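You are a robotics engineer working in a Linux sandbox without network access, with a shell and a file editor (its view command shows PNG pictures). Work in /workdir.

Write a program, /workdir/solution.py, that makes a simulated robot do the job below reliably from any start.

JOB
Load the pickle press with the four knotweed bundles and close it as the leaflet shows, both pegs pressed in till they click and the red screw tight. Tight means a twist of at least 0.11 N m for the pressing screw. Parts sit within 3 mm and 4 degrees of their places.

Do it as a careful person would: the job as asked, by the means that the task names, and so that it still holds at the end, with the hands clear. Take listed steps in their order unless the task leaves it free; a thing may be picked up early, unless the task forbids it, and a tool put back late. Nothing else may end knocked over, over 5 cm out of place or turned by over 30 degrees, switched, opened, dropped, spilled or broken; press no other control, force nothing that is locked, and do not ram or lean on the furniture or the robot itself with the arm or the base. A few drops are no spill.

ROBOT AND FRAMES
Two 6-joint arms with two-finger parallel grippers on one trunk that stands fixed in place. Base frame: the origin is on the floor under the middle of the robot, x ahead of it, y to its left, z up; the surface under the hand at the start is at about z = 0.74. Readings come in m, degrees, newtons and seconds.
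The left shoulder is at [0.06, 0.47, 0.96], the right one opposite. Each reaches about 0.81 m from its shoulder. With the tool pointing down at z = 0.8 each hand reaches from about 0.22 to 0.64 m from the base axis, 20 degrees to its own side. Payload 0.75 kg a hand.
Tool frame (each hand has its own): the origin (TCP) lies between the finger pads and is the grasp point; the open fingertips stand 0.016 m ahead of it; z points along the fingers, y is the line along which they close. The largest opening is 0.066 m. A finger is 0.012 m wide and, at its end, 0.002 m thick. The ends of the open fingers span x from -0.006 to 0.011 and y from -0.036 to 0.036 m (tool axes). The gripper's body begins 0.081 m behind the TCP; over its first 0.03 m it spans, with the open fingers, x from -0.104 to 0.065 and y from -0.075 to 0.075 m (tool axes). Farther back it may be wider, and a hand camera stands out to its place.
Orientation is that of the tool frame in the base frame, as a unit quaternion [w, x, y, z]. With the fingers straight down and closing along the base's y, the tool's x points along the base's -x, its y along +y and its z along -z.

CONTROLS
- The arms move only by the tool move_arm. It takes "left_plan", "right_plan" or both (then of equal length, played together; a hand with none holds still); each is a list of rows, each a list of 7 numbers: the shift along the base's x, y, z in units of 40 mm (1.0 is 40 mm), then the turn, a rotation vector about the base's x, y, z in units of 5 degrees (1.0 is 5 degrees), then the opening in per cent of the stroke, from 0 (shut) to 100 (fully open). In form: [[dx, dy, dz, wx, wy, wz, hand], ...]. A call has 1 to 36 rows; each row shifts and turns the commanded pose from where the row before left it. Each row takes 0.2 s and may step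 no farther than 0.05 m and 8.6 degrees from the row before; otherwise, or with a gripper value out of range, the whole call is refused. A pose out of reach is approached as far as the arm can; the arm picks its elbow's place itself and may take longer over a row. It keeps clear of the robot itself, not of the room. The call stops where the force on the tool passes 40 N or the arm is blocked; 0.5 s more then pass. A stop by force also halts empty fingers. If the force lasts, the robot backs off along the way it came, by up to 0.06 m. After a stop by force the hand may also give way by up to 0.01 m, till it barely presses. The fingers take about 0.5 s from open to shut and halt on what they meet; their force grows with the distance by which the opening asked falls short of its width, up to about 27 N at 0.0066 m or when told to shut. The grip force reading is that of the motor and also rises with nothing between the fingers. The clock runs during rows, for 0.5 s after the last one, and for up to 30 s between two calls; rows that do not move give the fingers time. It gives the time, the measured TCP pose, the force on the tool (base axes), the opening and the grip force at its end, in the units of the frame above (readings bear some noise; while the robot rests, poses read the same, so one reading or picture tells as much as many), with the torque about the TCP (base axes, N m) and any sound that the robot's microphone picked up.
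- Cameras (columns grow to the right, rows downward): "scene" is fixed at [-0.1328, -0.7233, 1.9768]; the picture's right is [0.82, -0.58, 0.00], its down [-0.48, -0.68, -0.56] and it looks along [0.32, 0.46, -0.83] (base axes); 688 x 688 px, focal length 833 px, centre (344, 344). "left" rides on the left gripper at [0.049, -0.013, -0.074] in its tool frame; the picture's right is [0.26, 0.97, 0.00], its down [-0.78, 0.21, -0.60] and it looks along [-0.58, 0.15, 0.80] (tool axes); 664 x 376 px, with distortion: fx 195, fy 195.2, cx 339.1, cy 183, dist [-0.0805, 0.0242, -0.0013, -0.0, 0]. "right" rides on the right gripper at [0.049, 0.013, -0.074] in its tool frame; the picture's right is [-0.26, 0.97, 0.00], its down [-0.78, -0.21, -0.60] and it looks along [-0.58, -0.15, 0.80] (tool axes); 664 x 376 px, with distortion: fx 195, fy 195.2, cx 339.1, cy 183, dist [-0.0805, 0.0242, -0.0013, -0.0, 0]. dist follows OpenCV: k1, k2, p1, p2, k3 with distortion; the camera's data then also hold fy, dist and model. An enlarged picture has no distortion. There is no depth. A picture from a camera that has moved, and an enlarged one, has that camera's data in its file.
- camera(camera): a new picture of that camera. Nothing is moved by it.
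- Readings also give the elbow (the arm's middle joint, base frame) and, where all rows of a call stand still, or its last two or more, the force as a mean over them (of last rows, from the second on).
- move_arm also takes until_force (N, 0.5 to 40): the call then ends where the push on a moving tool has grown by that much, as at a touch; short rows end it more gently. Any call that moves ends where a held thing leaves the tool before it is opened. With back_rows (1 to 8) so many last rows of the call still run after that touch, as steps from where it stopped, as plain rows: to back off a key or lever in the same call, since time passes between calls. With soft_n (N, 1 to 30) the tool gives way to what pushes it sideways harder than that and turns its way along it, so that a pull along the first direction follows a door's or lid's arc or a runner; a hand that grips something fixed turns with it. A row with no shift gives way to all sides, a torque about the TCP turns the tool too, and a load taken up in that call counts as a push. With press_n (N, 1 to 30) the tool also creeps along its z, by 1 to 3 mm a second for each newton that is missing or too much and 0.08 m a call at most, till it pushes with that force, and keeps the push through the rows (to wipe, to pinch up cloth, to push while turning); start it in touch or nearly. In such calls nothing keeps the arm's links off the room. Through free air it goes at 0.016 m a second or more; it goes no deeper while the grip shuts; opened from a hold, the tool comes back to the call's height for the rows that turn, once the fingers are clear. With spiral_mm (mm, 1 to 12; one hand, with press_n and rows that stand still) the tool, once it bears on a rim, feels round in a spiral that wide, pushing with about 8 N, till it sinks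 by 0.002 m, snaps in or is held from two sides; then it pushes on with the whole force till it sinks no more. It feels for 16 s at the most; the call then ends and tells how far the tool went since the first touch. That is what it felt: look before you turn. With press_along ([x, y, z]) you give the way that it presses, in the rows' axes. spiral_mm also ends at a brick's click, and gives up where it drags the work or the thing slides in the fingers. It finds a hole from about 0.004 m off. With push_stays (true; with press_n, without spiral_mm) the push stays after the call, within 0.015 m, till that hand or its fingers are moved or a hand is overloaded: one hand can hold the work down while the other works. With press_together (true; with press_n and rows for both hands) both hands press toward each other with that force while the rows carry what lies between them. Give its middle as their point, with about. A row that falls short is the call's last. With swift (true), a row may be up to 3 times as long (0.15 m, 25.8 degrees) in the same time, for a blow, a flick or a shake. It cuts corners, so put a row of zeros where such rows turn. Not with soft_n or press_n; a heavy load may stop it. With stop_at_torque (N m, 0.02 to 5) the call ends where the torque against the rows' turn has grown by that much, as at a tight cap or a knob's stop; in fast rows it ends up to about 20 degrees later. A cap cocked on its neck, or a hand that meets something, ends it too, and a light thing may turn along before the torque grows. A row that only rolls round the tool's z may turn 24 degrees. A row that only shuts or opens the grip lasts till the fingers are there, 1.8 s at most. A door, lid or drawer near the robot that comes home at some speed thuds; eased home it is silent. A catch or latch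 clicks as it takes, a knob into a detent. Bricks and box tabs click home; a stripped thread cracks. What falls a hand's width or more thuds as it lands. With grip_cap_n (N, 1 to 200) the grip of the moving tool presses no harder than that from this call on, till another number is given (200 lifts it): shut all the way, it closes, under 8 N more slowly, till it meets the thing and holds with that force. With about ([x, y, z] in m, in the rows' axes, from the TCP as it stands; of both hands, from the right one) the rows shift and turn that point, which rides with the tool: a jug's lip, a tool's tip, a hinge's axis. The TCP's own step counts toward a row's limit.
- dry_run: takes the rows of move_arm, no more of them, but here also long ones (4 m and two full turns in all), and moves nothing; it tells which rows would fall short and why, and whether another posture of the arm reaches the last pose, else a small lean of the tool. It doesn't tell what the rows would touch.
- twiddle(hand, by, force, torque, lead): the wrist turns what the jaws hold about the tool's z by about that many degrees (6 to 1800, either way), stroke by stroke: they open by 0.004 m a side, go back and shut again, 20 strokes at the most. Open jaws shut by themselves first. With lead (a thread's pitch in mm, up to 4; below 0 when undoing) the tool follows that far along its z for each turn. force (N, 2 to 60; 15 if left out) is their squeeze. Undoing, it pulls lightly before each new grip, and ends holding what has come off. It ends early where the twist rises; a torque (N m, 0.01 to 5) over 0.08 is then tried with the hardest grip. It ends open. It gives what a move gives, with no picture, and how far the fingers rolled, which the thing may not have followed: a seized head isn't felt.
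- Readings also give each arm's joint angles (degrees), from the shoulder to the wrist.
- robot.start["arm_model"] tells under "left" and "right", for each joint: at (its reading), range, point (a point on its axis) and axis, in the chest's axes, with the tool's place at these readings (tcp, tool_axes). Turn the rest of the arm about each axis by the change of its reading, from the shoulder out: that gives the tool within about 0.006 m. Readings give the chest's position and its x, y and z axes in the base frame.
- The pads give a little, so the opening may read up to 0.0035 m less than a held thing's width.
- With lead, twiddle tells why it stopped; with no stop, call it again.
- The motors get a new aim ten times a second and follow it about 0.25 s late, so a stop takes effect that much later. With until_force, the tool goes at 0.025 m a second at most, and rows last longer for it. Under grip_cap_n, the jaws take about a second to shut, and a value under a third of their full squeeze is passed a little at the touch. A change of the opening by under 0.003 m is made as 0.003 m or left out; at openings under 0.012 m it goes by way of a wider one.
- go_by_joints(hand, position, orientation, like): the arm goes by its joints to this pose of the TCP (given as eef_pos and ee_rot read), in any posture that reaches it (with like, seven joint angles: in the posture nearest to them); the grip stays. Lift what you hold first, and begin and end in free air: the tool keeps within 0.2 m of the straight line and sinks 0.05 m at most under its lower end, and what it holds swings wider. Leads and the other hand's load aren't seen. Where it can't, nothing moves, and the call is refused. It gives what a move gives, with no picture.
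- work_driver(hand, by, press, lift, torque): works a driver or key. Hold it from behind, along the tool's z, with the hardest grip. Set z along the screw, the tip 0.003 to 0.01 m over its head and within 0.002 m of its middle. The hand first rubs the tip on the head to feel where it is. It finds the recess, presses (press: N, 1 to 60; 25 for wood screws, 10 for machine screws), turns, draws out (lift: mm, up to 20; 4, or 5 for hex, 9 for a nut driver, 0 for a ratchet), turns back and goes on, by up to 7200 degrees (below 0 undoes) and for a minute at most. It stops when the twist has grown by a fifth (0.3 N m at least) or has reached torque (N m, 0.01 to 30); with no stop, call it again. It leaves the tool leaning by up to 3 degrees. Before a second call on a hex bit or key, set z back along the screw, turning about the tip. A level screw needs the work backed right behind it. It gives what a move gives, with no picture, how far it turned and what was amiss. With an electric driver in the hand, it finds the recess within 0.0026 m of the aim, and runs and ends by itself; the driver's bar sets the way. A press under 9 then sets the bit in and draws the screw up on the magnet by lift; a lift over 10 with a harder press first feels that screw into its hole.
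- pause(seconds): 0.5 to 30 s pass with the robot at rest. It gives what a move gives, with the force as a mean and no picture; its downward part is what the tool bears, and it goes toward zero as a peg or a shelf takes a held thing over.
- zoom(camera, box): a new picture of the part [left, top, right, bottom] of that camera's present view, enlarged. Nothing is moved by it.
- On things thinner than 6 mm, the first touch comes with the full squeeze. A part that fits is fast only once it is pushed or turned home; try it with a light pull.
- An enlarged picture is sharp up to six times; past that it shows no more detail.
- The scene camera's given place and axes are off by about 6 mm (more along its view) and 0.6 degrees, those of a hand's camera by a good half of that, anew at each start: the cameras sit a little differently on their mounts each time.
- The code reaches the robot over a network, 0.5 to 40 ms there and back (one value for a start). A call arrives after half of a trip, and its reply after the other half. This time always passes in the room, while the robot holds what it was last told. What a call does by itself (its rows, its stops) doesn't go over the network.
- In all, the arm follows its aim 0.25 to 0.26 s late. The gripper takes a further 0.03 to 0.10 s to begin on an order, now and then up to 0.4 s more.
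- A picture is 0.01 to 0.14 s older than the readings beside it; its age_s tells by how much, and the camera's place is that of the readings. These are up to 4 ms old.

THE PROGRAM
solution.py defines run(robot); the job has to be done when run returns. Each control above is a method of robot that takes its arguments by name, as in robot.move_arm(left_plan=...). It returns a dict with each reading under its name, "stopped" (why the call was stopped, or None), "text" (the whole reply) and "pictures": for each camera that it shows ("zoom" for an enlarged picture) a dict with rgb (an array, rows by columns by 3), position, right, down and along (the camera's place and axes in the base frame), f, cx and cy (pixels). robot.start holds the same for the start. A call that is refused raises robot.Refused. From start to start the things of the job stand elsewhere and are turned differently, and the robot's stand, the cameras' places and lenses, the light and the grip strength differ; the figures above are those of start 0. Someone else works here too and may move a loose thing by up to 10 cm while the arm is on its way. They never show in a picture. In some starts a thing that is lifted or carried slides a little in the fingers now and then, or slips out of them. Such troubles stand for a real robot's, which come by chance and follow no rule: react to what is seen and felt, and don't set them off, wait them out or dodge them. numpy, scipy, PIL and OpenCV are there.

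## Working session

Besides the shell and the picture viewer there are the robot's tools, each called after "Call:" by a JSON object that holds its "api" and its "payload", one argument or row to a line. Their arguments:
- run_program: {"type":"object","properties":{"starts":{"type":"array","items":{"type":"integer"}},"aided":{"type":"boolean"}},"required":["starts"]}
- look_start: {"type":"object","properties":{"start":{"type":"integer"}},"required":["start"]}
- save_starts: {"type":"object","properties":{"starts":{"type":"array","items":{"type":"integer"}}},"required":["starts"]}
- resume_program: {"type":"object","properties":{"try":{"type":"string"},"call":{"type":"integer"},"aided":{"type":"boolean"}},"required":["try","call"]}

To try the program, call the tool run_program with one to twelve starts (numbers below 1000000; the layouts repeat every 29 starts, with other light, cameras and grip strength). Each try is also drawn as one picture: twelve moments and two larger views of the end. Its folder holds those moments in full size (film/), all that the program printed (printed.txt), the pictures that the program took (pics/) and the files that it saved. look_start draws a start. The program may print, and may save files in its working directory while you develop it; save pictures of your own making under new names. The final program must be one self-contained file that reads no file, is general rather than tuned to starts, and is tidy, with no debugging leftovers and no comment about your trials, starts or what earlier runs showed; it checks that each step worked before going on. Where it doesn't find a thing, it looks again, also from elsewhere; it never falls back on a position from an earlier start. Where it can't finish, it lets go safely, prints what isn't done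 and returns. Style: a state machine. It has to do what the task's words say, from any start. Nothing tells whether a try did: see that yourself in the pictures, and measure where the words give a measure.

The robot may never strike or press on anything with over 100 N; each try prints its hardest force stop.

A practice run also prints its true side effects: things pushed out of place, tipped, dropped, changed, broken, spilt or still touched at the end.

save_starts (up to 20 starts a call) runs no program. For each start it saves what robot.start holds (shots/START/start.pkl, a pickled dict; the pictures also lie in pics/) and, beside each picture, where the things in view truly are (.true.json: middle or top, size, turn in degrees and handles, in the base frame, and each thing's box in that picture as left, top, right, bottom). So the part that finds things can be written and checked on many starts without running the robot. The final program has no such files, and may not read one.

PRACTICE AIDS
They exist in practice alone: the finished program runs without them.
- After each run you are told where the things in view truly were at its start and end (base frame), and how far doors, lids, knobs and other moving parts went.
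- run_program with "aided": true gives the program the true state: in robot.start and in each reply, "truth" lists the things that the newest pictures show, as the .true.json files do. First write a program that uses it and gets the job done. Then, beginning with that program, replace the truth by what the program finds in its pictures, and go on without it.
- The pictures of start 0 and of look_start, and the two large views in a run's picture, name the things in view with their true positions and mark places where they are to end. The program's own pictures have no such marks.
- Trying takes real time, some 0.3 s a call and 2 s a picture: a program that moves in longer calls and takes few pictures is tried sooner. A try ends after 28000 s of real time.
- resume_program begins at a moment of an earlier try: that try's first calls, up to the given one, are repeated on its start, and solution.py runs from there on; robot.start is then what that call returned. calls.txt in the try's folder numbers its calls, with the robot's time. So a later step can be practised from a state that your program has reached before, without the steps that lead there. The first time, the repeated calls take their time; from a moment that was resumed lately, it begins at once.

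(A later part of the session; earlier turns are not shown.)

```bash
cd /workdir; cat src/h_skills.py
```

```text
# ---------------------------------------------------------------- handling things

ELBOW_ROOM = 18 * MM
TABLE_FRONT = -170 * MM


class Worker:
    """Finds, takes, carries and sets down the things on the table."""

    def __init__(self, robot, things):
        self.robot, self.things = robot, things
        self.hands = [Hand(robot, side) for side in ("left", "right")]
        for hand in self.hands:
            hand.arm.partner = self.other(hand).arm
        self.scene = Camera(robot, "scene", camera_pose(robot.start["pictures"]["scene"]))
        self.eyes = Eyes([self.scene, *self.hands], things)
        self.map, self.station = self.eyes.map, self.eyes.station
        self.parked, self.blocked_spots = set(), []
        self.fumbles, self.chance = 0, np.random.default_rng(0)

    def other(self, hand):
        return self.hands[1 - self.hands.index(hand)]

    def whims(self, count):
        """Random costs that grow with every failure, so that a step is not tried in the same way over and over."""
        return self.chance.uniform(0, 0.15 * self.fumbles, count)

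    def room(self, *ignored):
        """The room for planning with both arms folded away, and without some things."""
        obstacles = self.eyes.fixtures()
        for thing in self.things:
            if not isinstance(thing.root, Hand) and thing not in ignored and thing.root not in ignored:
                at = thing.pose if thing.known else thing.last_seen if thing.local is None else None
                obstacles += [] if at is None else [(thing.shape, at)]
        return Room(obstacles)

    def room_for(self, hand):
        """All that is in a hand's way just now."""
        other = self.other(hand)
        return Room(self.room().obstacles + other.obstacles(other.pose) + other.burden(other.pose))

    def clearances(self, hand, tools, room=None):
        """The least gap that a hand and its load would have at some tool poses; minus infinity out of reach."""
        gaps = np.full(len(tools), -np.inf)
        within = hand.arm.slack(hand.arm.postures(hand.as_read(tools))) > -3
        opening = max(hand.arm.width, hand.arm.opening)
        gaps[within] = (room or self.room_for(hand)).clearance(tools[within], opening, hand.load_points())
        return gaps

    # -- moving

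    def check(self, hand, got_through=True):
        """Make sure after a move that it was not stopped and that no hand has lost its load."""
        for holder in self.hands:
            load = holder.load
            if load and holder.arm.width < max(0.9 * holder.grasp.width - 6 * MM, 0.5 * MM):
                self.map.forget(load)
                holder.load, load.last_seen[2, 3] = None, TABLE + load.shape.rest[2, 3]
                raise Setback(f"the {load.name} slipped out of the fingers")
        if not got_through:
            raise Setback(f"the {hand.name} arm was held back: {hand.arm.trouble}")

    def line(self, hand, target):
        self.check(hand, hand.arm.line(hand.as_read(target)))

    def settle(self, hand, start, target, **limits):
        self.check(hand, hand.arm.settle(hand.as_read(start), hand.as_read(target), **limits))

    def retreat(self, hand):
        """Draw a hand out from among things, upwards or backwards."""
        back, options = -hand.pose[:3, 2], []
        for way in (UP, unit(UP + back), back):
            tools = np.array([moved(hand.pose, mm * MM * way) for mm in range(0, 121, 10)])
            gaps = np.minimum(self.clearances(hand, tools), 14 * MM)
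            end = gaps.argmax()
            options.append((gaps[end] + 3 * np.minimum(gaps[:end + 1], MM).sum() - 3 * MM * (end + 1), end, tools[end]))
        _, end, target = max(options, key=lambda option: option[0])
        if end:
            self.line(hand, target)

    def travel(self, hand, target):
        self.parked.discard(hand)
        hand.arm.trim = np.zeros(6)
        try:
            corners = free_way(self.room_for(hand), hand, target)
        except Setback:
            self.retreat(hand)
            corners = free_way(self.room_for(hand), hand, target)
        self.check(hand, hand.arm.follow(corners + corners[-1:] * 2))

    def park(self, hand):
        """Fold an arm back, off the table and out of the scene camera's way."""
        if hand not in self.parked:
            inward = -np.sign(hand.arm.shoulder[1])
            rest = moved(spin(UP, 80 * inward) @ DOWN, hand.arm.shoulder + [0.03, 0.23 * inward, 0.04])
            self.travel(hand, hand.true(rest))
            self.parked.add(hand)

    # -- looking

    def look(self, hand, thing):
        """See a loose thing from where a hand is. If it is no longer in its place, look round for it."""
        if self.eyes.observe(hand, thing):
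            return
        middle = thing.pose[:2, 3]
        self.eyes.strike_out(thing)
        self.eyes.search(hand, [thing], np.array([middle - 0.13, middle + 0.13]))
        raise Setback(f"the {thing.name} is not where it was")

    def face(self, hand, thing, near, toll=2.0):
        """Go to a free pose about a working pose from which a hand sees a thing well; toll weighs its distance."""
        across = unit(near[:3, 1] * [1, 1, 0])
        offsets = np.array([up * UP + side * across + ahead * np.cross(UP, across) for up in (0, 0.03, 0.07, 0.12)
                            for side in np.linspace(-0.1, 0.1, 5) for ahead in np.linspace(-0.12, 0.12, 7)])
        tools = np.array([moved(near, offset) for offset in offsets])
        free = self.clearances(hand, tools) > 6 * MM
        if not free.any():
            raise Setback(f"the {hand.name} hand has nowhere to look from")
        merits = self.eyes.shares(hand, tools[free], thing, thing.pose) - toll * norm(offsets[free])
        if hand.load:
            inland = apply(inverse(self.station()), tools[free, :3, 3])[:, 0] - TABLE_FRONT
            merits -= 4 * np.maximum(0.07 - inland, 0)
        self.travel(hand, tools[free][merits.argmax()])

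    def posts(self, hand, point, room, slopes=(30, 42, 54)):
        """Free poses from which an empty hand's camera bears on a point, and how awkward each is."""
        bearing = np.degrees(np.arctan2(*(point - hand.arm.shoulder)[1::-1]))
        options = [(abs(swing) / 300 + abs(slope - 42) / 100 + distance / 500,
                    moved(spin(UP, bearing + swing) @ spin(Y, slope - 75) @ DOWN, point)
                    @ spin(Y, -15) @ shift(z=-distance - 74) @ spin(Y, 15) @ shift(-49, 0, 74))
                   for swing in range(-60, 61, 20) for slope in slopes for distance in (150, 190, 240)]
        costs, tools = (np.array(part) for part in zip(*options))
        hand.arm.opening = Arm.OPEN
        free = self.clearances(hand, tools, room) > 35 * MM
        return tools[free], costs[free]

    def overlook(self, sights):
        """Bring an empty hand to where it looks down best on some (thing, pose) pairs. Returns it, or None."""
        options = []
        for hand in self.hands:
            if not hand.load:
                tools, costs = self.posts(hand, np.r_[sights[0][1][:2, 3], TABLE + 0.04], self.room(), (42, 54, 66, 78))
                shares = np.mean([self.eyes.shares(hand, tools, thing, at) for thing, at in sights], axis=0)
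                costs += self.whims(len(costs)) - 2 * tools[:, 2, 3] - 2.5 * shares + 0.2 * (hand in self.parked)
                if self.other(hand).load:
                    costs += self.clearances(hand, tools) < 35 * MM
                options += [(cost, hand, tool) for cost, tool in zip(costs, tools)]
        if not options:
            return None
        _, hand, tool = min(options, key=lambda option: option[0])
        if not self.other(hand).load or self.clearances(hand, tool[None])[0] < 35 * MM:
            self.park(self.other(hand))
        self.travel(hand, tool)
        return hand

    def inspect(self, thing, contents=()):
        """Take a fresh look at a loose thing, from where its contents show too. Returns the hand that looked."""
        hand = self.overlook([(part, part.pose) for part in (thing, *contents)])
        if hand is None:
            if not any(holder.load for holder in self.hands):
                self.eyes.strike_out(thing)
            raise Setback(f"no hand can look at what was taken for the {thing.name}")
        self.map.loosen(thing, spread((3, 3, 1), 3))
        self.look(hand, thing)
        return hand

    def lookouts(self):
        """The hands and free tool poses from which to look down on the table."""
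        found = []
        for hand in self.hands:
            if not hand.load:
                shoulder, hand.arm.opening = hand.arm.shoulder, Arm.OPEN
                tools = np.array([
                    moved(spin(UP, bearing), shoulder) @ shift(reach, 0, rise) @ spin(UP, swing) @ spin(Y, -tilt) @ DOWN
                    for bearing in -np.sign(shoulder[1]) * np.arange(-20, 61, 16) for reach in (250, 330, 410, 490)
                    for rise in (-30, 30) for swing in (-70, -35, 0, 35, 70) for tilt in (0, 20)])
                found.append((hand, tools[self.clearances(hand, tools, self.room()) > 40 * MM]))
        return found

    def likelihoods(self, thing, spots):
        """How likely a missing thing is to lie at each of some spots."""
        if thing.last_seen is not None:
            return 0.03 + np.exp(-(norm(spots[:, :2] - thing.last_seen[:2, 3]) / 0.12) ** 2)
        return np.where((spots[:, 1] > 0) == (thing.shape in (BUNDLE, BUNDLE_BOARD, GRID)), 1, 0.25)

    def find(self):
        """Look for all things whose places are not known: with the scene camera, on and in others, then all round."""
        def missing():
            return [thing for thing in self.things if thing.local is None]

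        if not missing():
            return
        for hand in self.hands:
            if not hand.load:
                self.park(hand)
        leniency = min(0.1 + 0.02 * self.fumbles, 0.25)
        self.eyes.search(self.scene, missing(), WORK_AREA, leniency)
        for thing in missing():
            room, at = self.room(thing), thing.last_seen
            if at is not None and (self.fumbles > 1 or room.leeway(apply(at, thing.shape.skin)) < 5 * MM):
                hand = self.overlook([(thing, at)])
                if hand:
                    self.eyes.rummage(hand, thing, room, leniency - 0.04)
        if not missing():
            return
        spots = np.array(list(product(np.arange(0.26, 0.85, 0.04), np.arange(-0.62, 0.67, 0.04), [TABLE + 0.015])))
        views = [(hand, tool, chances) for hand, tools in self.lookouts()
                 for tool, chances in zip(tools, self.eyes.chances(hand, tools, spots))]
        reaches = np.min([norm(spots[:, :2] - hand.arm.shoulder[:2]) for hand in self.hands], axis=0)
        unsearched = np.clip((0.8 - reaches) / 0.15, 0.1, 1)
        unsearched *= self.chance.uniform(1 / (1 + self.fumbles), 1, len(spots))
        for _ in range(min(8, len(views))):
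            weights = unsearched * sum(self.likelihoods(thing, spots) for thing in missing())
            hand, tool, chances = views.pop(np.argmax([view[2] @ weights for view in views]))
            self.park(self.other(hand))
            self.travel(hand, tool)
            shown = spots[chances > 0, :2]
            if self.eyes.search(hand, missing(), np.array([shown.min(0) - 0.04, shown.max(0) + 0.04]), leniency):
                return
            unsearched *= 1 - 0.9 * chances
        raise Setback("not found: " + ", ".join(thing.name for thing in missing()))

    # -- taking and letting go

    def take(self, plan, thing, lift=25):
        """Pick a thing up as planned, by some mm, and see how it lies in the fingers."""
        hand, grasp = plan.hand, plan.grasp

        def tool(back):
            return backed(thing.pose @ grasp.tool, back)

        if hand.load:
            self.put_aside(hand)
        self.park(self.other(hand))
        self.retreat(hand)
        hand.arm.grip(grasp.opening)
        thing.misses.append((hand, thing.pose @ grasp.tool))
        self.face(hand, thing, tool(70), 1.5)
        self.look(hand, thing)
        self.travel(hand, tool(45))
        self.settle(hand, tool(45), tool(28), within=2 * MM, tries=2)
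        self.look(hand, thing)
        self.settle(hand, tool(32), tool(18), within=MM, tries=4)
        for back in (8, 0):
            self.line(hand, tool(back))
            if norm(hand.arm.lag()) > 4 * MM:
                self.line(hand, tool(45))
                self.map.loosen(thing, spread((4, 4, 1), (1, 1, 6)))
                raise Setback(f"the fingers met something on the way to the {thing.name}")
        self.eyes.observe(hand, thing)
        seen = inverse(hand.pose) @ thing.pose
        width = hand.arm.grip(0)
        if not -4.5 < (width - grasp.width) / MM < 4 + 0.35 * grasp.askew or width < 0.5 * MM:
            hand.arm.grip(max(grasp.opening, width + 5 * MM))
            self.line(hand, tool(45))
            self.map.loosen(thing, spread((8, 8, 1), (2, 2, 10)))
            raise Setback(f"the fingers did not close on the {thing.name} as they should")
        thing.misses.clear()
        if self.is_free(thing, thing.pose):
            thing.taken_from = thing.pose
        planned = inverse(grasp.tool)
        hand.grasp, self.fumbles = copy(grasp), 0
        self.hold(hand, thing, nudged(planned, twist_to(planned, seen) * [1, 0, 1, 0, 1, 0]) @ grasp.snap)
        self.map.loosen(thing, spread(0.1 * grasp.askew, (0, 0, 0.3 * grasp.askew)))
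        self.line(hand, raised(hand.pose, lift))
        self.see_load(hand, hand)

    def hold(self, hand, thing, local):
        """Note that the fingers have closed on a thing, about at a pose in the tool frame."""
        play = 1.2 + 0.04 / thing.shape.radius
        self.map.enter(thing, hand.pose @ local, spread((1, 0.5, 1), play, hand.pose), beside=hand, carrier=hand)
        hand.load = thing

    def see_load(self, camera, hand):
        """Measure how a hand's load lies in its fingers. Tells whether the camera could make it out."""
        self.map.loosen(hand.load, spread((0.35, 0.1, 0.35), (0.2, 0.4, 0.2), hand.pose))
        return self.eyes.observe(camera, hand.load)

    def lower(self, hand, target, heights, give=3.0):
        """Go down through some heights (mm) over a tool pose till the hand trails by give (mm). Tells its height."""
        for height, most in np.broadcast(heights, give):
            self.line(hand, raised(target, height))
            if -hand.arm.lag()[2] > most * MM:
                break
        return (hand.pose[2, 3] - target[2, 3]) / MM

    def release(self, hand):
        """Open the fingers. The load stays on the map as a loose thing."""
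        self.map.enter(hand.load, hand.load.pose, spread(0, 0), beside=hand.load)
        hand.load = None
        hand.arm.grip(max(hand.grasp.freed, hand.arm.width + 4 * MM))

    def let_go(self, hand):
        tool = hand.pose
        self.release(hand)
        self.line(hand, backed(tool, 45))

    def stages(self, thing, xs=range(-130, 121, 42), ys=range(-480, 481, 48), step=30, ignored=(), room=ELBOW_ROOM):
        """Poses in which a thing would lie flat on the table or a board, free of all but some ignored things."""
        shape, station, found = thing.shape, self.station(), []
        foot = apply(shape.rest, grown(shape.skin, 10 * MM))
        foot = foot[foot[:, 2] < 20 * MM]
        for x, y, yaw in product(xs, ys, range(0, shape.period, step)):
            at = shift(x, y) @ spin(UP, yaw)
            heights = self.eyes.support(apply(station @ at, foot))
            if (np.ptp(heights) == 0 and apply(at, foot)[:, 0].min() > TABLE_FRONT
                    and all(norm((station @ at)[:2, 3] - spot) > 0.025 for spot in self.blocked_spots)):
                found.append(moved(station @ at @ shape.rest, UP * (heights[0] - TABLE)))
        found = np.reshape(found, (-1, 4, 4))
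        leeway = self.room(thing, *ignored).leeway(apply(found, shape.skin))
        found = found[leeway >= min(room, leeway.max(initial=0) - 4 * MM)]
        return np.vstack([found, found @ spin(UP, 180)]) if shape.period == 180 else found

    def set_down(self, hand, goal):
        """Lay the load down at a free place."""
        thing = hand.load

        def tool(height):
            return raised(goal @ inverse(thing.local), height)

        self.park(self.other(hand))
        self.travel(hand, tool(32))
        self.see_load(hand, hand)
        self.settle(hand, tool(32), tool(18), within=2 * MM, tries=2)
        soonest = (5 if self.see_load(hand, hand) else 20) + len(self.blocked_spots)
        if self.lower(hand, tool(0), (8, 4, 0, -3, -6, -9, -12), (5, 5, 3, 3, 3, 3, 3)) > soonest:
            self.blocked_spots.append(goal[:2, 3])
            self.line(hand, tool(32))
            raise Setback(f"the {thing.name} met something on the way down")
        self.map.loosen(thing, spread((0, 0, 2), 0))
        self.map.touch(thing, goal[2, 3])
        self.line(hand, hand.pose)
        self.let_go(hand)
        thing.local = pose(goal[:3, :3], np.r_[thing.pose[:2, 3], goal[2, 3]])
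        self.map.loosen(thing, spread((3, 3, 0.5), (1, 1, 4)))

    def onward(self, hand, goals):
        """The plan for putting a load, as it now lies in the fingers, at one of some goals."""
        hand.grasp.tool = inverse(hand.load.local)
        planner = Planner(self.room(), [hand], [hand.grasp])
        planner.misfits[:] = 0
        return planner.direct(0, planner.puts(goals))

    def is_free(self, thing, at):
        return self.room(thing).leeway(apply(at, thing.shape.skin)) > 0

    def resting_places(self, load):
        """Sets of poses for a load, the best first: flat, flat in a nook, from an upright hand, where it came from."""
        shape, stages = load.shape, self.stages(load)
        yield stages
        yield self.stages(load, range(-130, 121, 21), range(-480, 481, 24), room=ELBOW_ROOM / 2)
        upright = pose((DOWN @ load.local)[:3, :3])
        rise = -apply(upright, shape.points)[:, 2].min() - shape.rest[2, 3]
        yield np.reshape([moved(spin(UP, yaw_of(at)) @ upright, at[:3, 3] + rise * UP) for at in stages], (-1, 4, 4))
        if load.taken_from is not None and self.is_free(load, load.taken_from):
            yield np.array([turned(load.taken_from, UP, yaw) for yaw in range(0, 360, shape.period)])

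    def put_aside(self, hand):
        """Set a load down at a free place, as near the middle of the table as may be."""
        load = hand.load
        for places in self.resting_places(load):
            plan = self.onward(hand, Goals(places, surcharges=8 * norm(places[:, :2, 3] - self.station()[:2, 3])))
            if np.isfinite(plan.cost):
                return self.set_down(hand, places[plan.choice])
        raise Setback(f"there is no place to put the {load.name} down")

    def put_down_here(self, hand):
        """Lower a load onto whatever is under it."""
        with suppress(Setback):
            self.lower(hand, hand.pose, range(-6, -200, -6), 5)
        if hand.load:
            self.let_go(hand)

    def first_leg(self, thing, goals, toll):
        """How best to take a loose thing towards one of some goals, and where to set it down on the way, if at all.

        Setting it down has to save more than the toll.
        """
        hopeless = len(thing.misses) >= 4 and self.fumbles % 2
        for grasps in () if hopeless else (GRASPS[thing.shape], [grasp.narrowed() for grasp in GRASPS[thing.shape]]):
            planner = Planner(self.room(thing), self.hands, grasps)
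            takes, puts = planner.takes(thing), planner.puts(goals)
            plan = planner.direct(takes, puts)
            if plan.cost >= 6.5 and np.isfinite(takes).any() and np.isfinite(puts[0]).any():
                stages = self.stages(thing)
                relay = planner.relay(takes, puts, stages, 30 + 50 * norm(stages[:, :2, 3] - goals.poses[0, :2, 3]))
                if relay.cost + toll < plan.cost:
                    return relay, stages[relay.choice]
            if np.isfinite(plan.cost):
                return plan, None
        if hopeless or self.fumbles % 2 and np.isinf(takes).all():
            self.rescue(thing)
        else:
            self.inspect(thing)
        raise Setback(f"no hand could bring the {thing.name} to its place")

    def rescue(self, thing):
        """Move a thing that none of its proper grasps can get at to a free place, or else draw it nearer."""
        grasps = RESCUE_GRASPS.get(thing.shape, GRASPS[thing.shape])
        plan = Planner(self.room(thing), self.hands, grasps, stretch=4.5).handiest(thing)
        light = thing.shape not in (TUB, LIDDED_TUB)
        if np.isfinite(plan.cost) and not (light and self.fumbles % 6 == 5):
            self.take(plan, thing)
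            self.put_aside(plan.hand)
        elif light:
            hand, tips = self.touch(thing, thing, fingertip_grasps(thing.shape, range(-63, 64, 9), thing.shape.rest))
            pull = 0.045 * unit((hand.arm.shoulder - tips[:3, 3]) * [1, 1, 0])
            self.map.forget(thing)
            thing.last_seen = moved(thing.last_seen, 0.7 * pull)
            self.line(hand, moved(raised(tips, -6), pull))
            self.line(hand, raised(hand.pose, 50))

    def touch(self, thing, landmark, grasps):
        """Set a hand's shut fingertips on a thing, going by a landmark. Returns the hand and its pose at the touch."""
        plan = Planner(self.room(thing), self.hands, grasps).handiest(thing)
        if np.isinf(plan.cost):
            raise Setback(f"no hand can get at the {thing.name}")
        hand = plan.hand

        def tips(height):
            return raised(thing.pose @ plan.grasp.tool, height)

        self.park(self.other(hand))
        self.face(hand, landmark, tips(50))
        self.look(hand, landmark)
        hand.arm.grip(2 * MM)
        self.travel(hand, tips(26))
        self.look(hand, landmark)
        self.settle(hand, tips(24), tips(10))
        self.lower(hand, tips(0), (2, -1, -4))
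        return hand, tips(0)

    def fetch(self, thing, goals):
        """Get a thing into a hand that can put it at one of some goals, by way of the table if need be."""
        for hand in self.hands:
            if hand.load is thing and self.fumbles % 4 < 3 and self.see_load(hand, hand):
                plan = self.onward(hand, goals)
                if plan.cost < 12:
                    return plan
            if hand.load:
                self.put_aside(hand)
        for toll in (1, 4, 10):
            plan, stage = self.first_leg(thing, goals, toll)
            self.take(plan, thing)
            if stage is not None:
                self.set_down(plan.hand, stage)
                continue
            revised = self.onward(plan.hand, goals)
            if np.isfinite(revised.cost):
                return revised
            distance, angle = gap(plan.grasp.tool, revised.grasp.tool)
            if toll > 1 and distance < 4 * MM and angle < 9:
                return plan
            self.put_aside(plan.hand)
        raise Setback(f"the {thing.name} does not come to lie handily")
```

```bash
cd /workdir; cat src/f_eyes.py; grep -n "ROBOT_BODY" -r src | head; grep -n -B1 -A3 "^ROBOT_BODY" src/*.py
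```

```text
# ---------------------------------------------------------------- finding things

WORK_AREA = np.array([[0.16, -0.68], [0.9, 0.72]])
LEAST_MARKED = {TUB: 0.6, GRID: 0.7, PLATE: 0.45, LID: 0.6, BUNDLE: 0.45}


class Eyes:
    """Takes pictures of things and keeps the map up to date."""

    def __init__(self, cameras, things):
        self.cameras, self.things = cameras, things
        self.map = Map(cameras, things)
        self.let_downs = []  # shapes and places at which a hand's camera found none of them

    def station(self):
        """The frame on the table midway between the boards, with its y towards the bundle board."""
        left, right = (next(thing.pose[:3, 3] for thing in self.things if thing.shape is shape) for shape in BOARDS)
        return pose(align(Y, (left - right) * [1, 1, 0]), np.r_[(left + right)[:2] / 2, TABLE])

    def fixtures(self):
        """The shapes and poses of the robot's body and, once the boards are found, of the next table's things."""
        placed = all(thing.known for thing in self.things if thing.shape in BOARDS)
        return [(ROBOT_BODY, np.eye(4))] + ([(NEXT_TABLE, self.station())] if placed else [])

    def strike_out(self, thing):
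        """Take a thing off the map, and be wary of whatever looks like it there."""
        self.let_downs.append((thing.shape, thing.pose[:2, 3]))
        self.map.forget(thing)

    def support(self, points):
        """Height of the table or board under each point."""
        heights = np.full(len(points), TABLE)
        for board in self.things:
            if board.shape in BOARDS and board.known:
                over = (abs(apply(inverse(board.pose), points)[:, :2]) < board.shape.boxes[0, 1, :2]).all(1)
                heights[over] = BOARD_TOP
        return heights

    def resting(self, shape, at, level=True):
        """The pose of a thing that lies about there, and the covariance of that guess."""
        heights = np.array([TABLE])
        if shape not in (*BOARDS, LEAFLET):
            heights = self.support(apply(at, grown(shape.points, 3 * MM)))
        at = moved(at, UP * (heights.mean() + shape.rest[2, 3] - at[2, 3]))
        lean = 8 if shape.radius < 0.06 else 2.5
        if level and np.ptp(heights) == 0:
            return at, spread((60, 60, 0.6), (0.4, 0.4, 30)) + spread(0, (0, 0, 7 * (shape is SCREW)), at)
        return at, spread((60, 60, 5), (lean, lean, 30))

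    def _clear(self, camera, view, thing, strict=False):
        """Mark in a view what may stand in front of a thing or be taken for it; if strict, also what is half clear."""
        camera.mask(view, held=thing is not None and thing.carrier is camera)
        others = [other for other in self.things if other.known and other is not thing
                  and other.shape not in BOARDS and other.carrier is not camera]
        view.blockers = [(other.pose, other.shape.boxes if strict else other.shape.opaque) for other in others]
        view.blockers += [(at, shape.boxes) for shape, at in self._robot_parts(camera)]
        view.twins = [other.pose[:3, 3] for other in others if thing is not None and other.shape is thing.shape]
        return view

    def _robot_parts(self, camera):
        """The shapes and poses of the parts of the robot that may come between a camera and the table."""
        hands = [hand for hand in self.cameras if isinstance(hand, Hand) and hand is not camera]
        return [(ROBOT_BODY, np.eye(4))] + [part for hand in hands for part in hand.obstacles(hand.pose)]

    def picture(self, camera, thing, poses, margin):
        """A close view that shows a thing at any of some poses and a margin (m) round it, or None."""
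        points = apply(np.array(poses), thing.shape.bounds).reshape(-1, 1, 3)
        box = camera.box_around((points + margin * np.array([X, -X, Y, -Y])).reshape(-1, 3))
        if box is None:
            return None
        view = camera.view(box)
        distance = norm(poses[0][:3, 3] - view.camera[:3, 3])
        return self._clear(camera, view.coarser(distance / thing.shape.grain), thing)

    @staticmethod
    def seek(view, shape, poses, span, axes=(X, Y)):
        """The pose that suits a view best, among some poses shifted by up to span along two axes."""
        distance = norm(poses[0][:3, 3] - view.camera[:3, 3])
        step = max(span / 12, 2 * distance / view.focal)
        return Sweep(view, shape.guises[0], step, distance).peaks(poses, axes, span)[0][1]

    def scatter(self, view, shape, expected, prior):
        """A few poses that suit a view, out of many that are spread over a prior."""
        ray = unit(expected[:3, 3] - view.camera[:3, 3])
        twists = np.random.default_rng(0).multivariate_normal(np.zeros(6), 2 * prior, (3, 16))
        twists[..., :3] = (twists[..., :3] @ ray)[..., None] * ray
        axes = align(UP, ray).T[:2]
        span = np.clip(3 * np.sqrt(np.linalg.eigvalsh(axes @ prior[:3, :3] @ axes.T)[-1]), 8 * MM, 0.04)
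        return [self.seek(view, shape, [nudged(expected, twist) for twist in group], span, axes) for group in twists]

    def measure(self, camera, thing, expected, prior, span, swing):
        """Fit a thing in a close picture, seeking it within span (m) and swing (degrees) on the level.

        Of two bundles that suit about equally well, the nearer is taken.
        """
        shape = thing.shape
        count = int(np.radians(swing) * shape.radius / max(span / 6, 2 * MM))
        poses = [turned(expected, UP, angle) for angle in np.linspace(-swing, swing, 2 * count + 3)[1:-1]]
        view = self.picture(camera, thing, poses, max(span + 2 * MM, 8 * MM + 0.15 * shape.radius))
        if view is None:
            return None
        reaches = (span, span / 2) if shape is BUNDLE and span > 0.025 else (span,)
        fits = [Fit.best(view, shape, expected, prior, (None, self.seek(view, shape, poses, far))) for far in reaches]
        return max(fits, key=lambda fit: fit.merit() - 0.01 * fit.surprise ** 2)

    @staticmethod
    def convincing(fit, shape):
        return fit is not None and fit.merit() >= shape.fair - 0.23 and fit.shown >= 0.06 and fit.surprise < 6

    def _astray(self, view, thing, prior):
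        """How far a thing may have slid or tipped unnoticed, and where a view suggests that it is then."""
        shape, at = thing.shape, thing.pose
        if isinstance(thing.carrier, Hand):
            tool, swivel = thing.carrier.pose, shape in (PLATE, LID)
            pinch, slide = tool @ shift(2.6, 0, 10), 4 + 0.1 * norm(thing.local[:3, 3]) / MM
            poses = [pinch @ spin(Y, pitch) @ inverse(pinch) @ at @ spin(UP, yaw)
                     for pitch in range(-18, 19, 6) for yaw in (range(-20, 21, 5) if swivel else [0])]
            groups = [poses, [at]] + [[raised(tipped, -14) for tipped in poses]] * (shape is BUNDLE)
            return (spread((slide, 0.6, slide), (1.5, 8, 1.5), tool) + spread(0, (0, 0, 8 * swivel), at),
                    [self.seek(view, shape, group, 9 * MM, tool[:3, ::2].T[:2]) for group in groups])
        if thing.carrier and shape is SCREW:
            poses = [turned(at, UP, yaw) for yaw in range(-90, 90, 6)]
            return spread(3, (3, 3, 40)), [self.seek(view, shape, poses, 8 * MM)]
        doubt = spread((4, 4, 5), (4, 4, 4))
        return doubt, self.scatter(view, shape, at, prior + doubt)

    def observe(self, camera, thing, firm=False):
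        """Look for a thing where the map has it, or unless firm, near there. Corrects the map; tells if it is there."""
        shape = thing.shape
        for _ in range(2):
            prior, rows = self.map.doubt(camera, thing)
            ray = unit((thing.pose - camera.pose @ camera.mount)[:3, 3])
            flatten = np.column_stack([np.eye(2), ray[:2] / max(-ray[2], 0.4)])
            span = np.clip(3 * np.sqrt(np.linalg.eigvalsh(flatten @ prior[:3, :3] @ flatten.T)[-1]), 4 * MM, 0.05)
            swing = np.clip(3 * np.degrees(np.sqrt(prior[5, 5])), 1, 25)
            expected = thing.pose
            fit = self.measure(camera, thing, expected, prior, span, swing)
            if fit is None:
                return False
            if gap(expected, thing.pose)[0] > 0.15 * MM:  # the picture has shown that the hand crept with its load
                prior, rows = self.map.doubt(camera, thing)
                fit = Fit.best(fit.view, shape, thing.pose, prior, (None, fit.pose))
            if fit.match < shape.fair and thing.carrier is not camera:
                guesses = self.scatter(fit.view, shape, thing.pose, prior)
                fit = max(fit, Fit.best(fit.view, shape, thing.pose, prior, guesses), key=Fit.merit)
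            if (fit.match < shape.fair or fit.surprise > 3.5) and not firm:
                doubt, guesses = self._astray(fit.view, thing, prior)
                other = Fit.best(fit.view, shape, thing.pose, prior + doubt, [fit.pose, *guesses])
                gain = other.merit() - fit.merit() + 0.1 * (fit.surprise > 3.5)
                seated = isinstance(thing.carrier, Thing) and shape in (GRID, PLATE)
                if gain > 0.4 * (1 - shape.fair) + 0.03 + 0.07 * seated and other.match > shape.fair - 0.1:
                    self.map.loosen(thing, doubt)
                    fit, prior = other, prior + doubt
            if not self.convincing(fit, shape):
                return False
            self.map.absorb(fit, prior, rows)
            if span < 0.4 * shape.radius:
                break
        return True

    def pinpoint(self, hand, thing, point):
        """Bring a hand's camera into step with the part of a thing round a point. Tells whether that is there."""
        box = hand.box_around(point + block(24, 24, 12))
        if box is None:
            return False
        view = hand.view(box)
        ray = point - view.camera[:3, 3]
        view = self._clear(hand, view.coarser(norm(ray) / (0.17 * MM)), thing)
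        self.map.loosen(hand, spread((1.2, 1.2, 0.2), 0, pose(align(UP, ray))))
        prior, rows = self.map.doubt(hand, thing)
        fit = Fit(view, thing.shape, thing.pose, prior)
        if fit.match > 0.6:
            self.map.absorb(fit, prior, rows)
        return fit.match > 0.6

    def _sketch(self, hand, thing=None):
        """An empty view from a hand, with what would be in its way."""
        blank = np.zeros((*hand.size[::-1] // 2, 3), np.uint8)
        view = View(blank, hand.lens["f"] / 2.1, hand.size / 4, hand.pose @ hand.mount)
        return self._clear(hand, view, thing, strict=True)

    def shares(self, hand, tools, thing, at, blockers=()):
        """How much of a thing's outline at a pose a hand would see from each of some tool poses."""
        view, shares = self._sketch(hand, thing), []
        view.blockers += [(place, shape.opaque) for shape, place in blockers]
        for tool in tools:
            view.camera = tool @ hand.mount
            shown, whole = (len(view.outline(thing.shape, at, 3, whole)[0]) for whole in (False, True))
            shares.append(min(shown / max(whole, 1), 0.92))
        return np.array(shares)

    def chances(self, hand, tools, spots):
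        """How likely a hand is to notice a small thing at each of some spots, from each of some tool poses."""
        view = self._sketch(hand)
        view.hidden = cv2.dilate(view.hidden, np.ones((15, 15), np.uint8))
        view.blockers = [(thing.pose, thing.shape.boxes) for thing in self.things
                         if thing.known and thing.shape in (TUB, LIDDED_TUB, LEAFLET)]
        chances = np.zeros((len(tools), len(spots)))
        for row, tool in zip(chances, tools):
            view.camera = tool @ hand.mount
            shown = np.flatnonzero(view.inside(view.project(spots), 10))
            x, y = view.project(spots[shown]).astype(int).T
            shown = shown[(view.hidden[y, x] == 0) & ~view.blocked(spots[shown])]
            row[shown] = np.clip((0.47 - norm(spots[shown] - view.camera[:3, 3])) / 0.14, 0, 1)
        return chances

    @staticmethod
    def candidates(view, shape, area, lies):
        """Likely poses (score, pose) of a shape within an area, at any yaw in one of some lies; the best first."""
        eye = view.camera[:3, 3]
        cell = np.clip(0.3 * (eye[2] - TABLE), 0.06, 0.36)
        step = max(2 * MM, shape.radius / (36 if shape is TUB else 22))
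        yaws = np.arange(0, shape.period, min(np.degrees(2 * step / shape.radius), 12))
        counts = np.ceil((area[1] - area[0]) / cell).astype(int)
        half = (area[1] - area[0]) / counts / 2
        sweeps, found, clutter = {}, [], 0.8 * (shape is PEG)
        for index in np.ndindex(*counts):
            middle = np.r_[area[0] + (2 * np.array(index) + 1) * half, TABLE + 4 * MM]
            seen = apply(inverse(view.camera), middle)
            if seen[2] < 0.04 or not view.inside(view.pixels(seen), -cell * view.focal / seen[2] / 2):
                continue
            band = round(2 * np.log2(seen[2]))
            if band not in sweeps:
                sweeps[band] = Sweep(view, shape, step, 2 ** (band / 2))
            poses = [moved(spin(UP, yaw) @ lie, middle) for yaw in yaws for lie in lies]
            found += sweeps[band].peaks(poses, (X, Y), half.max(), 6, 24 if shape.radius < 0.06 else 48, clutter)
        return sorted((peak for peak in found if peak[0] > 0.28 - 0.13 * clutter), key=lambda peak: -peak[0])

    def _taken(self, shape, at):
        """Whether a pose lies off the table or where something else is; the leaflet faces the robot from the back."""
        boards, border = shape in BOARDS, min(0.7 * shape.radius, 0.12)
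        if (at[:2, 3] < WORK_AREA[0] + border).any() or (at[:2, 3] > WORK_AREA[1] - border).any():
            return True
        if shape is LEAFLET and (at[0, 3] < WORK_AREA[:, 0].mean() - 0.04 or at[0, 2] > -0.6):
            return True
        if any(box_distance(place, fixture.boxes, at[:3, 3]) < MM for fixture, place in self.fixtures()):
            return True
        return any(box_distance(other.pose, other.shape.boxes, at[:3, 3])
                   < (60 if boards else 9 if other.shape is shape else 2) * MM
                   for other in self.things if other.known and (other.shape in BOARDS) == boards)

    @staticmethod
    def quality(fit, shape, shown):
        """How much better than fair a fit is, where some share of the outline ought to show."""
        return (fit.match - shape.fair - 0.5 * max(shown - fit.shown, 0) - (fit.surprise > 6)
                - 0.6 * max(LEAST_MARKED.get(shape, 0) - fit.marked, 0))

    def examine(self, camera, thing, at):
        """Take a close look at a candidate. Tells the quality of its fit, that fit, and whether it lies level."""
        shape = thing.shape
        expected, prior = self.resting(shape, at)
        fit = self.measure(camera, thing, expected, prior + self.map.height_doubt(camera),
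                           8 * MM + 0.13 * shape.radius, 20 if shape.radius < 0.06 else 4)
        if fit is None:
            return -np.inf, None, True
        options = [(fit, True)]
        for level, flip in [(False, 0)] + [(True, 180)] * (shape is PRESS_BOARD):
            guess = turned(fit.pose, UP, flip)
            expected, prior = self.resting(shape, guess, level)
            guesses = [guess]
            if shape.radius < 0.06 and isinstance(camera, Hand) and 0.35 < fit.match < shape.fair:
                for pitch in (-22, -11, 11, 22):
                    poses = [turned(expected @ spin(X, pitch), UP, yaw) for yaw in (-8, 0, 8)]
                    guesses.append(self.seek(fit.view, shape, poses, 12 * MM))
            options.append((Fit.best(fit.view, shape, expected, prior + self.map.height_doubt(camera), guesses), level))
        return max(((self.quality(fit, shape, 0.8) - 0.07 * (not level), fit, level) for fit, level in options),
                   key=lambda verdict: verdict[0])

    def adopt(self, camera, thing, fit, level):
        """Put a thing on the map where a fit has it."""
        shape, found = thing.shape, fit.pose
        if shape.period == 180 and thing.last_seen is not None and found[:3, 0] @ thing.last_seen[:3, 0] < 0:
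            found = found @ spin(UP, 180)
        flat = moved(spin(UP, yaw_of(found)) @ shape.rest, found[:3, 3])
        self.map.enter(thing, *self.resting(shape, flat, level))
        prior, rows = self.map.doubt(camera, thing)
        self.map.absorb(Fit.best(fit.view, shape, thing.pose, prior, [found]), prior, rows)

    def take_bearings(self, hand, things):
        """Bring a hand's camera into step with a landmark, and then with what is known and looks like some things."""
        loose = [other for other in self.things if other.known and not other.carrier]
        twins = [other for other in loose if any(other.shape is thing.shape for thing in things)]
        landmarks = [other for other in loose if other.shape in (TUB, LID, GRID)
                     and gap(other.pose, hand.pose)[0] < 0.33
                     and self.shares(hand, [hand.pose], other, other.pose)[0] > 0.6]
        for other in sorted(landmarks, key=lambda other: gap(other.pose, [*twins, hand][0].pose)[0])[:1] + twins:
            self.observe(hand, other, firm=True)

    def overview(self, camera, things):
        """A wide view, without the robot, in which to seek some things."""
        if isinstance(camera, Hand):
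            self.take_bearings(camera, things)
        view = camera.wide_view()
        camera.mask(view)
        for shape, at in self._robot_parts(camera):
            view.hide(shape.solids, at)
        return view

    def search(self, camera, things, area, leniency=0.1):
        """Look over an area for things whose places are not known. Tells whether all were found."""
        view = self.overview(camera, things)
        for shape in dict.fromkeys(thing.shape for thing in things):
            missing = [thing for thing in things if thing.shape is shape and not thing.known]
            for other in self.things:
                if missing and other.known and other.shape not in BOARDS:
                    pieces = other.shape.solids if other.shape in (LEAFLET, BUNDLE) else other.shape.blocks
                    view.hide(pieces, other.pose)
            tried, doubtful = [], []
            for _, at in self.candidates(view, shape, area, [shape.rest]) if missing else []:
                if self._taken(shape, at) or any(norm(at[:3, 3] - spot) < 0.015 for spot in tried):
                    continue
                tried.append(at[:3, 3])
                quality, fit, level = self.examine(camera, missing[0], at)
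                if not isinstance(camera, Hand):
                    quality -= 0.2 * sum(norm(at[:2, 3] - spot) < 0.025
                                         for kind, spot in self.let_downs if kind is shape)
                if quality > 0.04 and not self._taken(shape, fit.pose):
                    self.adopt(camera, missing.pop(0), fit, level)
                elif quality > -leniency:
                    doubtful.append((quality, fit, level))
                if not missing or len(tried) >= (9 if shape.radius < 0.06 else 6):
                    break
            for _, fit, level in sorted(doubtful, key=lambda verdict: -verdict[0]):
                if missing and not self._taken(shape, fit.pose):
                    self.adopt(camera, missing.pop(0), fit, level)
        return all(thing.known for thing in things)

    def rummage(self, hand, thing, room, leniency):
        """Look round where a thing was last seen for it lying on or in something else in a room, level or not."""
        shape, middle = thing.shape, thing.last_seen[:2, 3]
        view = self.overview(hand, [thing])
        for twin in self.things:
            if twin.known and twin.shape is shape:
                view.hide(shape.solids, twin.pose)
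        tilts = [(X, 0), (X, 20), (X, -20), (X, 45), (X, -45), (Y, 20), (Y, -20)] + [(X, 90)] * (shape in (PEG, SCREW))
        best = (-leniency, None)
        for height in range(4, 70, 16):
            lies = [raised(turned(shape.rest, axis, degrees), height) for axis, degrees in tilts]
            peaks = self.candidates(view, shape, np.array([middle - 0.09, middle + 0.09]), lies)
            for at in [at for _, at in peaks if abs(room.distance(apply(at, shape.skin))) < 12 * MM][:2]:
                prior = spread((60, 60, 12), (14, 14, 30))
                fit = self.measure(hand, thing, at, prior, 10 * MM, 12)
                if fit is not None:
                    guesses = self.scatter(fit.view, shape, fit.pose, spread(4, 7))
                    fit = Fit.best(fit.view, shape, at, prior, [fit.pose, *guesses])
                    afloat = abs(room.distance(apply(fit.pose, shape.skin)) + 2 * MM)
                    quality = self.quality(fit, shape, 0.5) - 20 * max(afloat - 5 * MM, 0) + min(fit.merit(), 0)
                    best = max(best, (quality, fit), key=lambda verdict: verdict[0])
        if best[1] is not None:
            handy = UP + unit((hand.arm.shoulder - best[1].pose[:3, 3]) * [1, 1, 0]) / 2
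            rolls = range(0, 360, {PEG: 10, SCREW: 180}.get(shape, 360))
            found = max((best[1].pose @ spin(UP, roll) for roll in rolls), key=lambda at: at[:3, 1] @ handy)
            self.map.enter(thing, found, spread(8, 8), beside=hand)
            if not self.observe(hand, thing, firm=True):
                self.map.forget(thing)
src/b_shapes.py:159:ROBOT_BODY = Shape(WHITE, [block((-400, 178), 650, (700, 820))]
src/f_eyes.py:25:        return [(ROBOT_BODY, np.eye(4))] + ([(NEXT_TABLE, self.station())] if placed else [])
src/f_eyes.py:65:        return [(ROBOT_BODY, np.eye(4))] + [part for hand in hands for part in hand.obstacles(hand.pose)]
src/g_planner.py:284:            bounds += 5 * np.clip(1 - Room([(ROBOT_BODY, np.eye(4))]).distance(points) / (32 * MM), 0, 1)
src/b_shapes.py-158-                unseen=[block(200, (0, 290), (-170, 0))], grain=1.5, fair=0.8)
src/b_shapes.py:159:ROBOT_BODY = Shape(WHITE, [block((-400, 178), 650, (700, 820))]
src/b_shapes.py-160-                   + [block((-40, 160), (y - 100, y + 100), (820, 1030)) for y in (-470, 470)])
src/b_shapes.py-161-LIMB = Shape(-WHITE, [block((-40, 340), 42, 42)])
src/b_shapes.py-162-NEXT_TABLE = Shape(WHITE, [block((-200, 500), (-1200, -645), (0, 280))])
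```

```bash
cd /workdir; ls runs/089_start188 | head -50; ls runs/089_start188/pics | wc -l; cat runs/089_start188/printed.txt | tail -50; grep -n "peg" runs/089_start188/dev.txt | cut -c1-200 | tail -60
```

```text
calls.txt
ck_BUNDLES_287.pkl
ck_BUNDLES_349.pkl
ck_BUNDLES_403.pkl
ck_BUNDLES_449.pkl
ck_BUNDLES_497.pkl
ck_GRID_226.pkl
ck_LID_622.pkl
ck_PEGS_1087.pkl
ck_PEGS_1225.pkl
ck_PEGS_1421.pkl
ck_PEGS_1650.pkl
ck_PEGS_658.pkl
ck_PEGS_713.pkl
ck_PEGS_978.pkl
ck_PLATE_497.pkl
ck_PLATE_548.pkl
ck_PLATE_566.pkl
ck_SURVEY_2.pkl
ck_TUB_197.pkl
dev.txt
film
film.png
o
pics
printed.txt
solution.py
v
2582
[1665] Not done: press both pegs in till they click; put the screw into the lid; tighten the screw
2196:[1616 1545] examine peg -0.51 [0.58 0.67 0.75]
2197:[1617 1545]  measure left peg span 11/20 match 0.43 mk 0.00 shown 1.00 surp 0.6 [12.1  9.5 -2.8 -0.2  0.6 16.1] err [350.7 624.7 -71.8] yaw -66.8
2198:[1617 1545] examine peg -0.32 [0.79 0.69 0.75]
2199:[1618 1545]  measure left peg span 11/20 match 0.10 mk 0.00 shown 1.00 surp 0.3 [-2.1 -0.8  3.6 -0.2 -0.9 -3.3] err [291.5 592.9 -65.5] yaw 64.6
2200:[1618 1545] examine peg -0.65 [0.74 0.66 0.75]
2201:[1619 1545]  measure left peg span 11/20 match 0.26 mk 0.00 shown 0.65 surp 0.6 [  2.   -2.8   6.6  -0.    0.4 -16.8] err [-166.5  546.6  -62.5] yaw 85.3
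2202:[1619 1545] examine peg -0.57 [0.26 0.62 0.75]
2205:[1626 1550]  measure left peg span 11/20 match 0.29 mk 0.00 shown 0.98 surp 1.8 [ 28.  -21.5 -35.5  -1.6   1.    0.8] err [ 139.4  187.1 -104.2] yaw -33.5
2206:[1626 1550] examine peg -0.45 [0.56 0.29 0.75]
2207:[1627 1550]  measure left peg span 11/20 match 0.30 mk 0.00 shown 0.97 surp 0.9 [ -8.5 -12.5  19.4   0.2  -0.1   4.1] err [ 70.1 609.9 -49.6] yaw -25.1
2208:[1627 1550] examine peg -0.45 [0.52 0.69 0.75]
2209:[1628 1550]  measure left peg span 11/20 match 0.25 mk 0.00 shown 1.00 surp 0.7 [  9.8  -5.8   4.6  -0.3  -1.2 -15.2] err [143.9 221.7 -64.6] yaw 52.7
2210:[1628 1550] examine peg -0.50 [0.58 0.29 0.75]
2211:[1629 1550]  measure left peg span 11/20 match 0.20 mk 0.00 shown 0.97 surp 0.5 [-4.6 -8.1  8.8  0.5  0.1  4.9] err [ 76.6 615.1 -60.3] yaw 9.6
2212:[1629 1550] examine peg -0.55 [0.52 0.7  0.75]
2213:[1630 1550]  measure left peg span 11/20 match 0.11 mk 0.00 shown 1.00 surp 0.3 [ 0.3  1.2  2.6 -0.1 -0.7  6.2] err [214.3 604.1 -66.5] yaw 64.3
2214:[1630 1550] examine peg -0.64 [0.66 0.67 0.75]
2215:[1631 1550]  measure left peg span 11/20 match 0.14 mk 0.00 shown 1.00 surp 0.3 [ 2.   3.1  1.7 -0.1 -0.4  7.4] err [149.4 599.8 -67.3] yaw 65.6
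2216:[1631 1550] examine peg -0.61 [0.59 0.67 0.75]
2217:[1632 1550]  measure left peg span 11/20 match 0.38 mk 0.00 shown 1.00 surp 0.6 [-1.1 -2.8  9.2  0.  -0.5 11.1] err [107.4 612.5 -59.7] yaw 84.0
2218:[1632 1550] examine peg -0.37 [0.54 0.69 0.75]
2219:[1633 1550]  measure left peg span 11/20 match 0.15 mk 0.00 shown 1.02 surp 0.5 [ -0.7   8.3  -4.4   0.4   0.2 -12.3] err [ 49.5 299.8 -73.3] yaw 6.9
2220:[1633 1550] examine peg -0.60 [0.49 0.35 0.75]
2221:[1634 1550]  measure left peg span 11/20 match 0.17 mk 0.00 shown 0.98 surp 0.5 [-2.5 -2.8 -0.7 -0.2 -0.  14.4] err [-96.  386.6 -68.3] yaw -83.0
2222:[1634 1550] examine peg -0.58 [0.34 0.46 0.75]
2226:[1642 1563]  measure right peg span 11/20 match 0.52 mk 0.00 shown 1.01 surp 1.4 [ -2.8   7.6 -28.5  -2.2  -0.9   0.5] err [ 210.7 -279.9  -20.5] yaw -85.1
2227:[1642 1563] examine peg -0.23 [ 0.4  -0.35  0.75]
2228:[1643 1563]  measure right peg span 11/20 match 0.44 mk 0.00 shown 1.00 surp 0.4 [-5.  -2.5  0.2  1.  -0.3 -8.7] err [ 191.5 -616.8  -68.8] yaw 78.7
2229:[1643 1563] examine peg -0.31 [ 0.64 -0.54  0.75]
2230:[1644 1563]  measure right peg span 11/20 match 0.47 mk 0.00 shown 1.00 surp 0.4 [-7.4 -3.5 -3.5 -0.1 -1.1  2.4] err [ 246.1 -617.3  -72.4] yaw 85.0
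2231:[1644 1563] examine peg -0.28 [ 0.69 -0.54  0.75]
2232:[1645 1563]  measure right peg span 11/20 match 0.32 mk 0.00 shown 1.00 surp 1.1 [ 12.7 -13.6 -21.6   0.4  -0.1   6.5] err [ 412.2 -528.1  -21.6] yaw 52.3
2233:[1645 1563] examine peg -0.43 [ 0.58 -0.57  0.75]
2234:[1646 1563]  measure right peg span 11/20 match 0.51 mk 0.00 shown 1.00 surp 0.5 [ 9.7 -4.9 -5.   0.5 -1.2  2.1] err [ 281.2 -617.3  -74.2] yaw 79.7
2235:[1646 1563] examine peg -0.24 [ 0.72 -0.54  0.75]
2236:[1647 1563]  measure right peg span 11/20 match 0.39 mk 0.00 shown 1.01 surp 0.2 [ 2.8 -2.  -0.7 -0.1 -0.7  2. ] err [ 177.3 -617.8  -69.6] yaw 84.6
2237:[1647 1563] examine peg -0.30 [ 0.61 -0.55  0.75]
2238:[1648 1563]  measure right peg span 11/20 match 0.44 mk 0.00 shown 1.00 surp 1.5 [-12.    9.2 -22.3  -3.6  -1.4   8.7] err [ 217.5 -293.3  -14.3] yaw -81.8
2239:[1648 1563] examine peg -0.31 [ 0.42 -0.36  0.75]
2240:[1649 1563]  measure right peg span 11/20 match 0.47 mk 0.00 shown 1.00 surp 0.6 [ 8.4 -2.9 -1.9  0.3 -1.8  3.1] err [ 238.9 -616.7  -70.7] yaw 85.7
2241:[1649 1563] examine peg -0.28 [ 0.66 -0.54  0.75]
2242:[1650 1563]  measure right peg span 11/20 match 0.50 mk 0.00 shown 1.01 surp 0.4 [12.8 -3.2 -2.1  0.1 -0.8  2.4] err [ 408.3 -489.7   -2.1] yaw -15.0
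2243:[1650 1563] examine peg -0.25 [ 0.58 -0.55  0.75]
2244:[1650 1563] FOUND right peg [ 0.39 -0.33  0.76] err [ 205.5 -271.3    8. ] yaw -84.0
2249:[1653 1574]  measure right peg span 31/4 match 0.15 mk 0.00 shown 1.00 surp 4.9 [  5.6 -20.7  22.    0.9  -0.1  -0.1] err [ 211.1 -292.    30. ] yaw -84.1
2250:[1653 1574]   UNSEEN right peg
2252:[1659 1574]  measure right peg span 11/20 match 0.42 mk 0.00 shown 1.00 surp 1.1 [ -2.    6.    3.    1.8   3.5 -28. ] err [ 253.4 -327.3   10.7] yaw -60.1
2253:[1659 1574] examine peg -0.33 [ 0.44 -0.39  0.75]
2254:[1660 1574]  measure right peg span 11/20 match 0.36 mk 0.00 shown 1.00 surp 0.6 [-1.4  0.6 -4.3  0.  -0.6 11.4] err [  74.  -318.7    3.7] yaw -1.3
2255:[1660 1574] examine peg -0.39 [ 0.26 -0.38  0.75]
2256:[1661 1574]  measure right peg span 11/20 match 0.28 mk 0.00 shown 0.99 surp 0.5 [ 0.8 -5.2  4.3 -0.4  0.2  6.9] err [ 148.2 -316.5   12.3] yaw 52.7
2257:[1661 1574] examine peg -0.47 [ 0.33 -0.37  0.75]
2258:[1662 1574]  measure right peg span 11/20 match 0.50 mk 0.00 shown 1.00 surp 2.0 [ -2.   -9.  -19.1   0.5   0.2   4.9] err [ 143.5 -340.3  -11.1] yaw -85.7
2259:[1662 1574] examine peg -0.25 [ 0.33 -0.39  0.75]
2260:[1663 1574]  measure right peg span 11/20 match 0.30 mk 0.00 shown 1.00 surp 0.1 [-0.7  0.7 -0.   0.   0.2 -2.6] err [ 238.8 -318.6    8. ] yaw -20.0
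2261:[1663 1574] examine peg -0.45 [ 0.42 -0.38  0.75]
2262:[1664 1574]  measure right peg span 11/20 match 0.39 mk 0.00 shown 1.01 surp 0.4 [ 0.6 -1.4 -1.5 -0.4  0.6 -7.3] err [ 256.1 -314.7    6.5] yaw 28.7
2263:[1664 1574] examine peg -0.36 [ 0.44 -0.37  0.75]
2264:[1664 1574] PRINT Trying to press both pegs in till they click: the peg is not where it was
2266:[1665 1581] PRINT Not done: press both pegs in till they click; put the screw into the lid; tighten the screw
```

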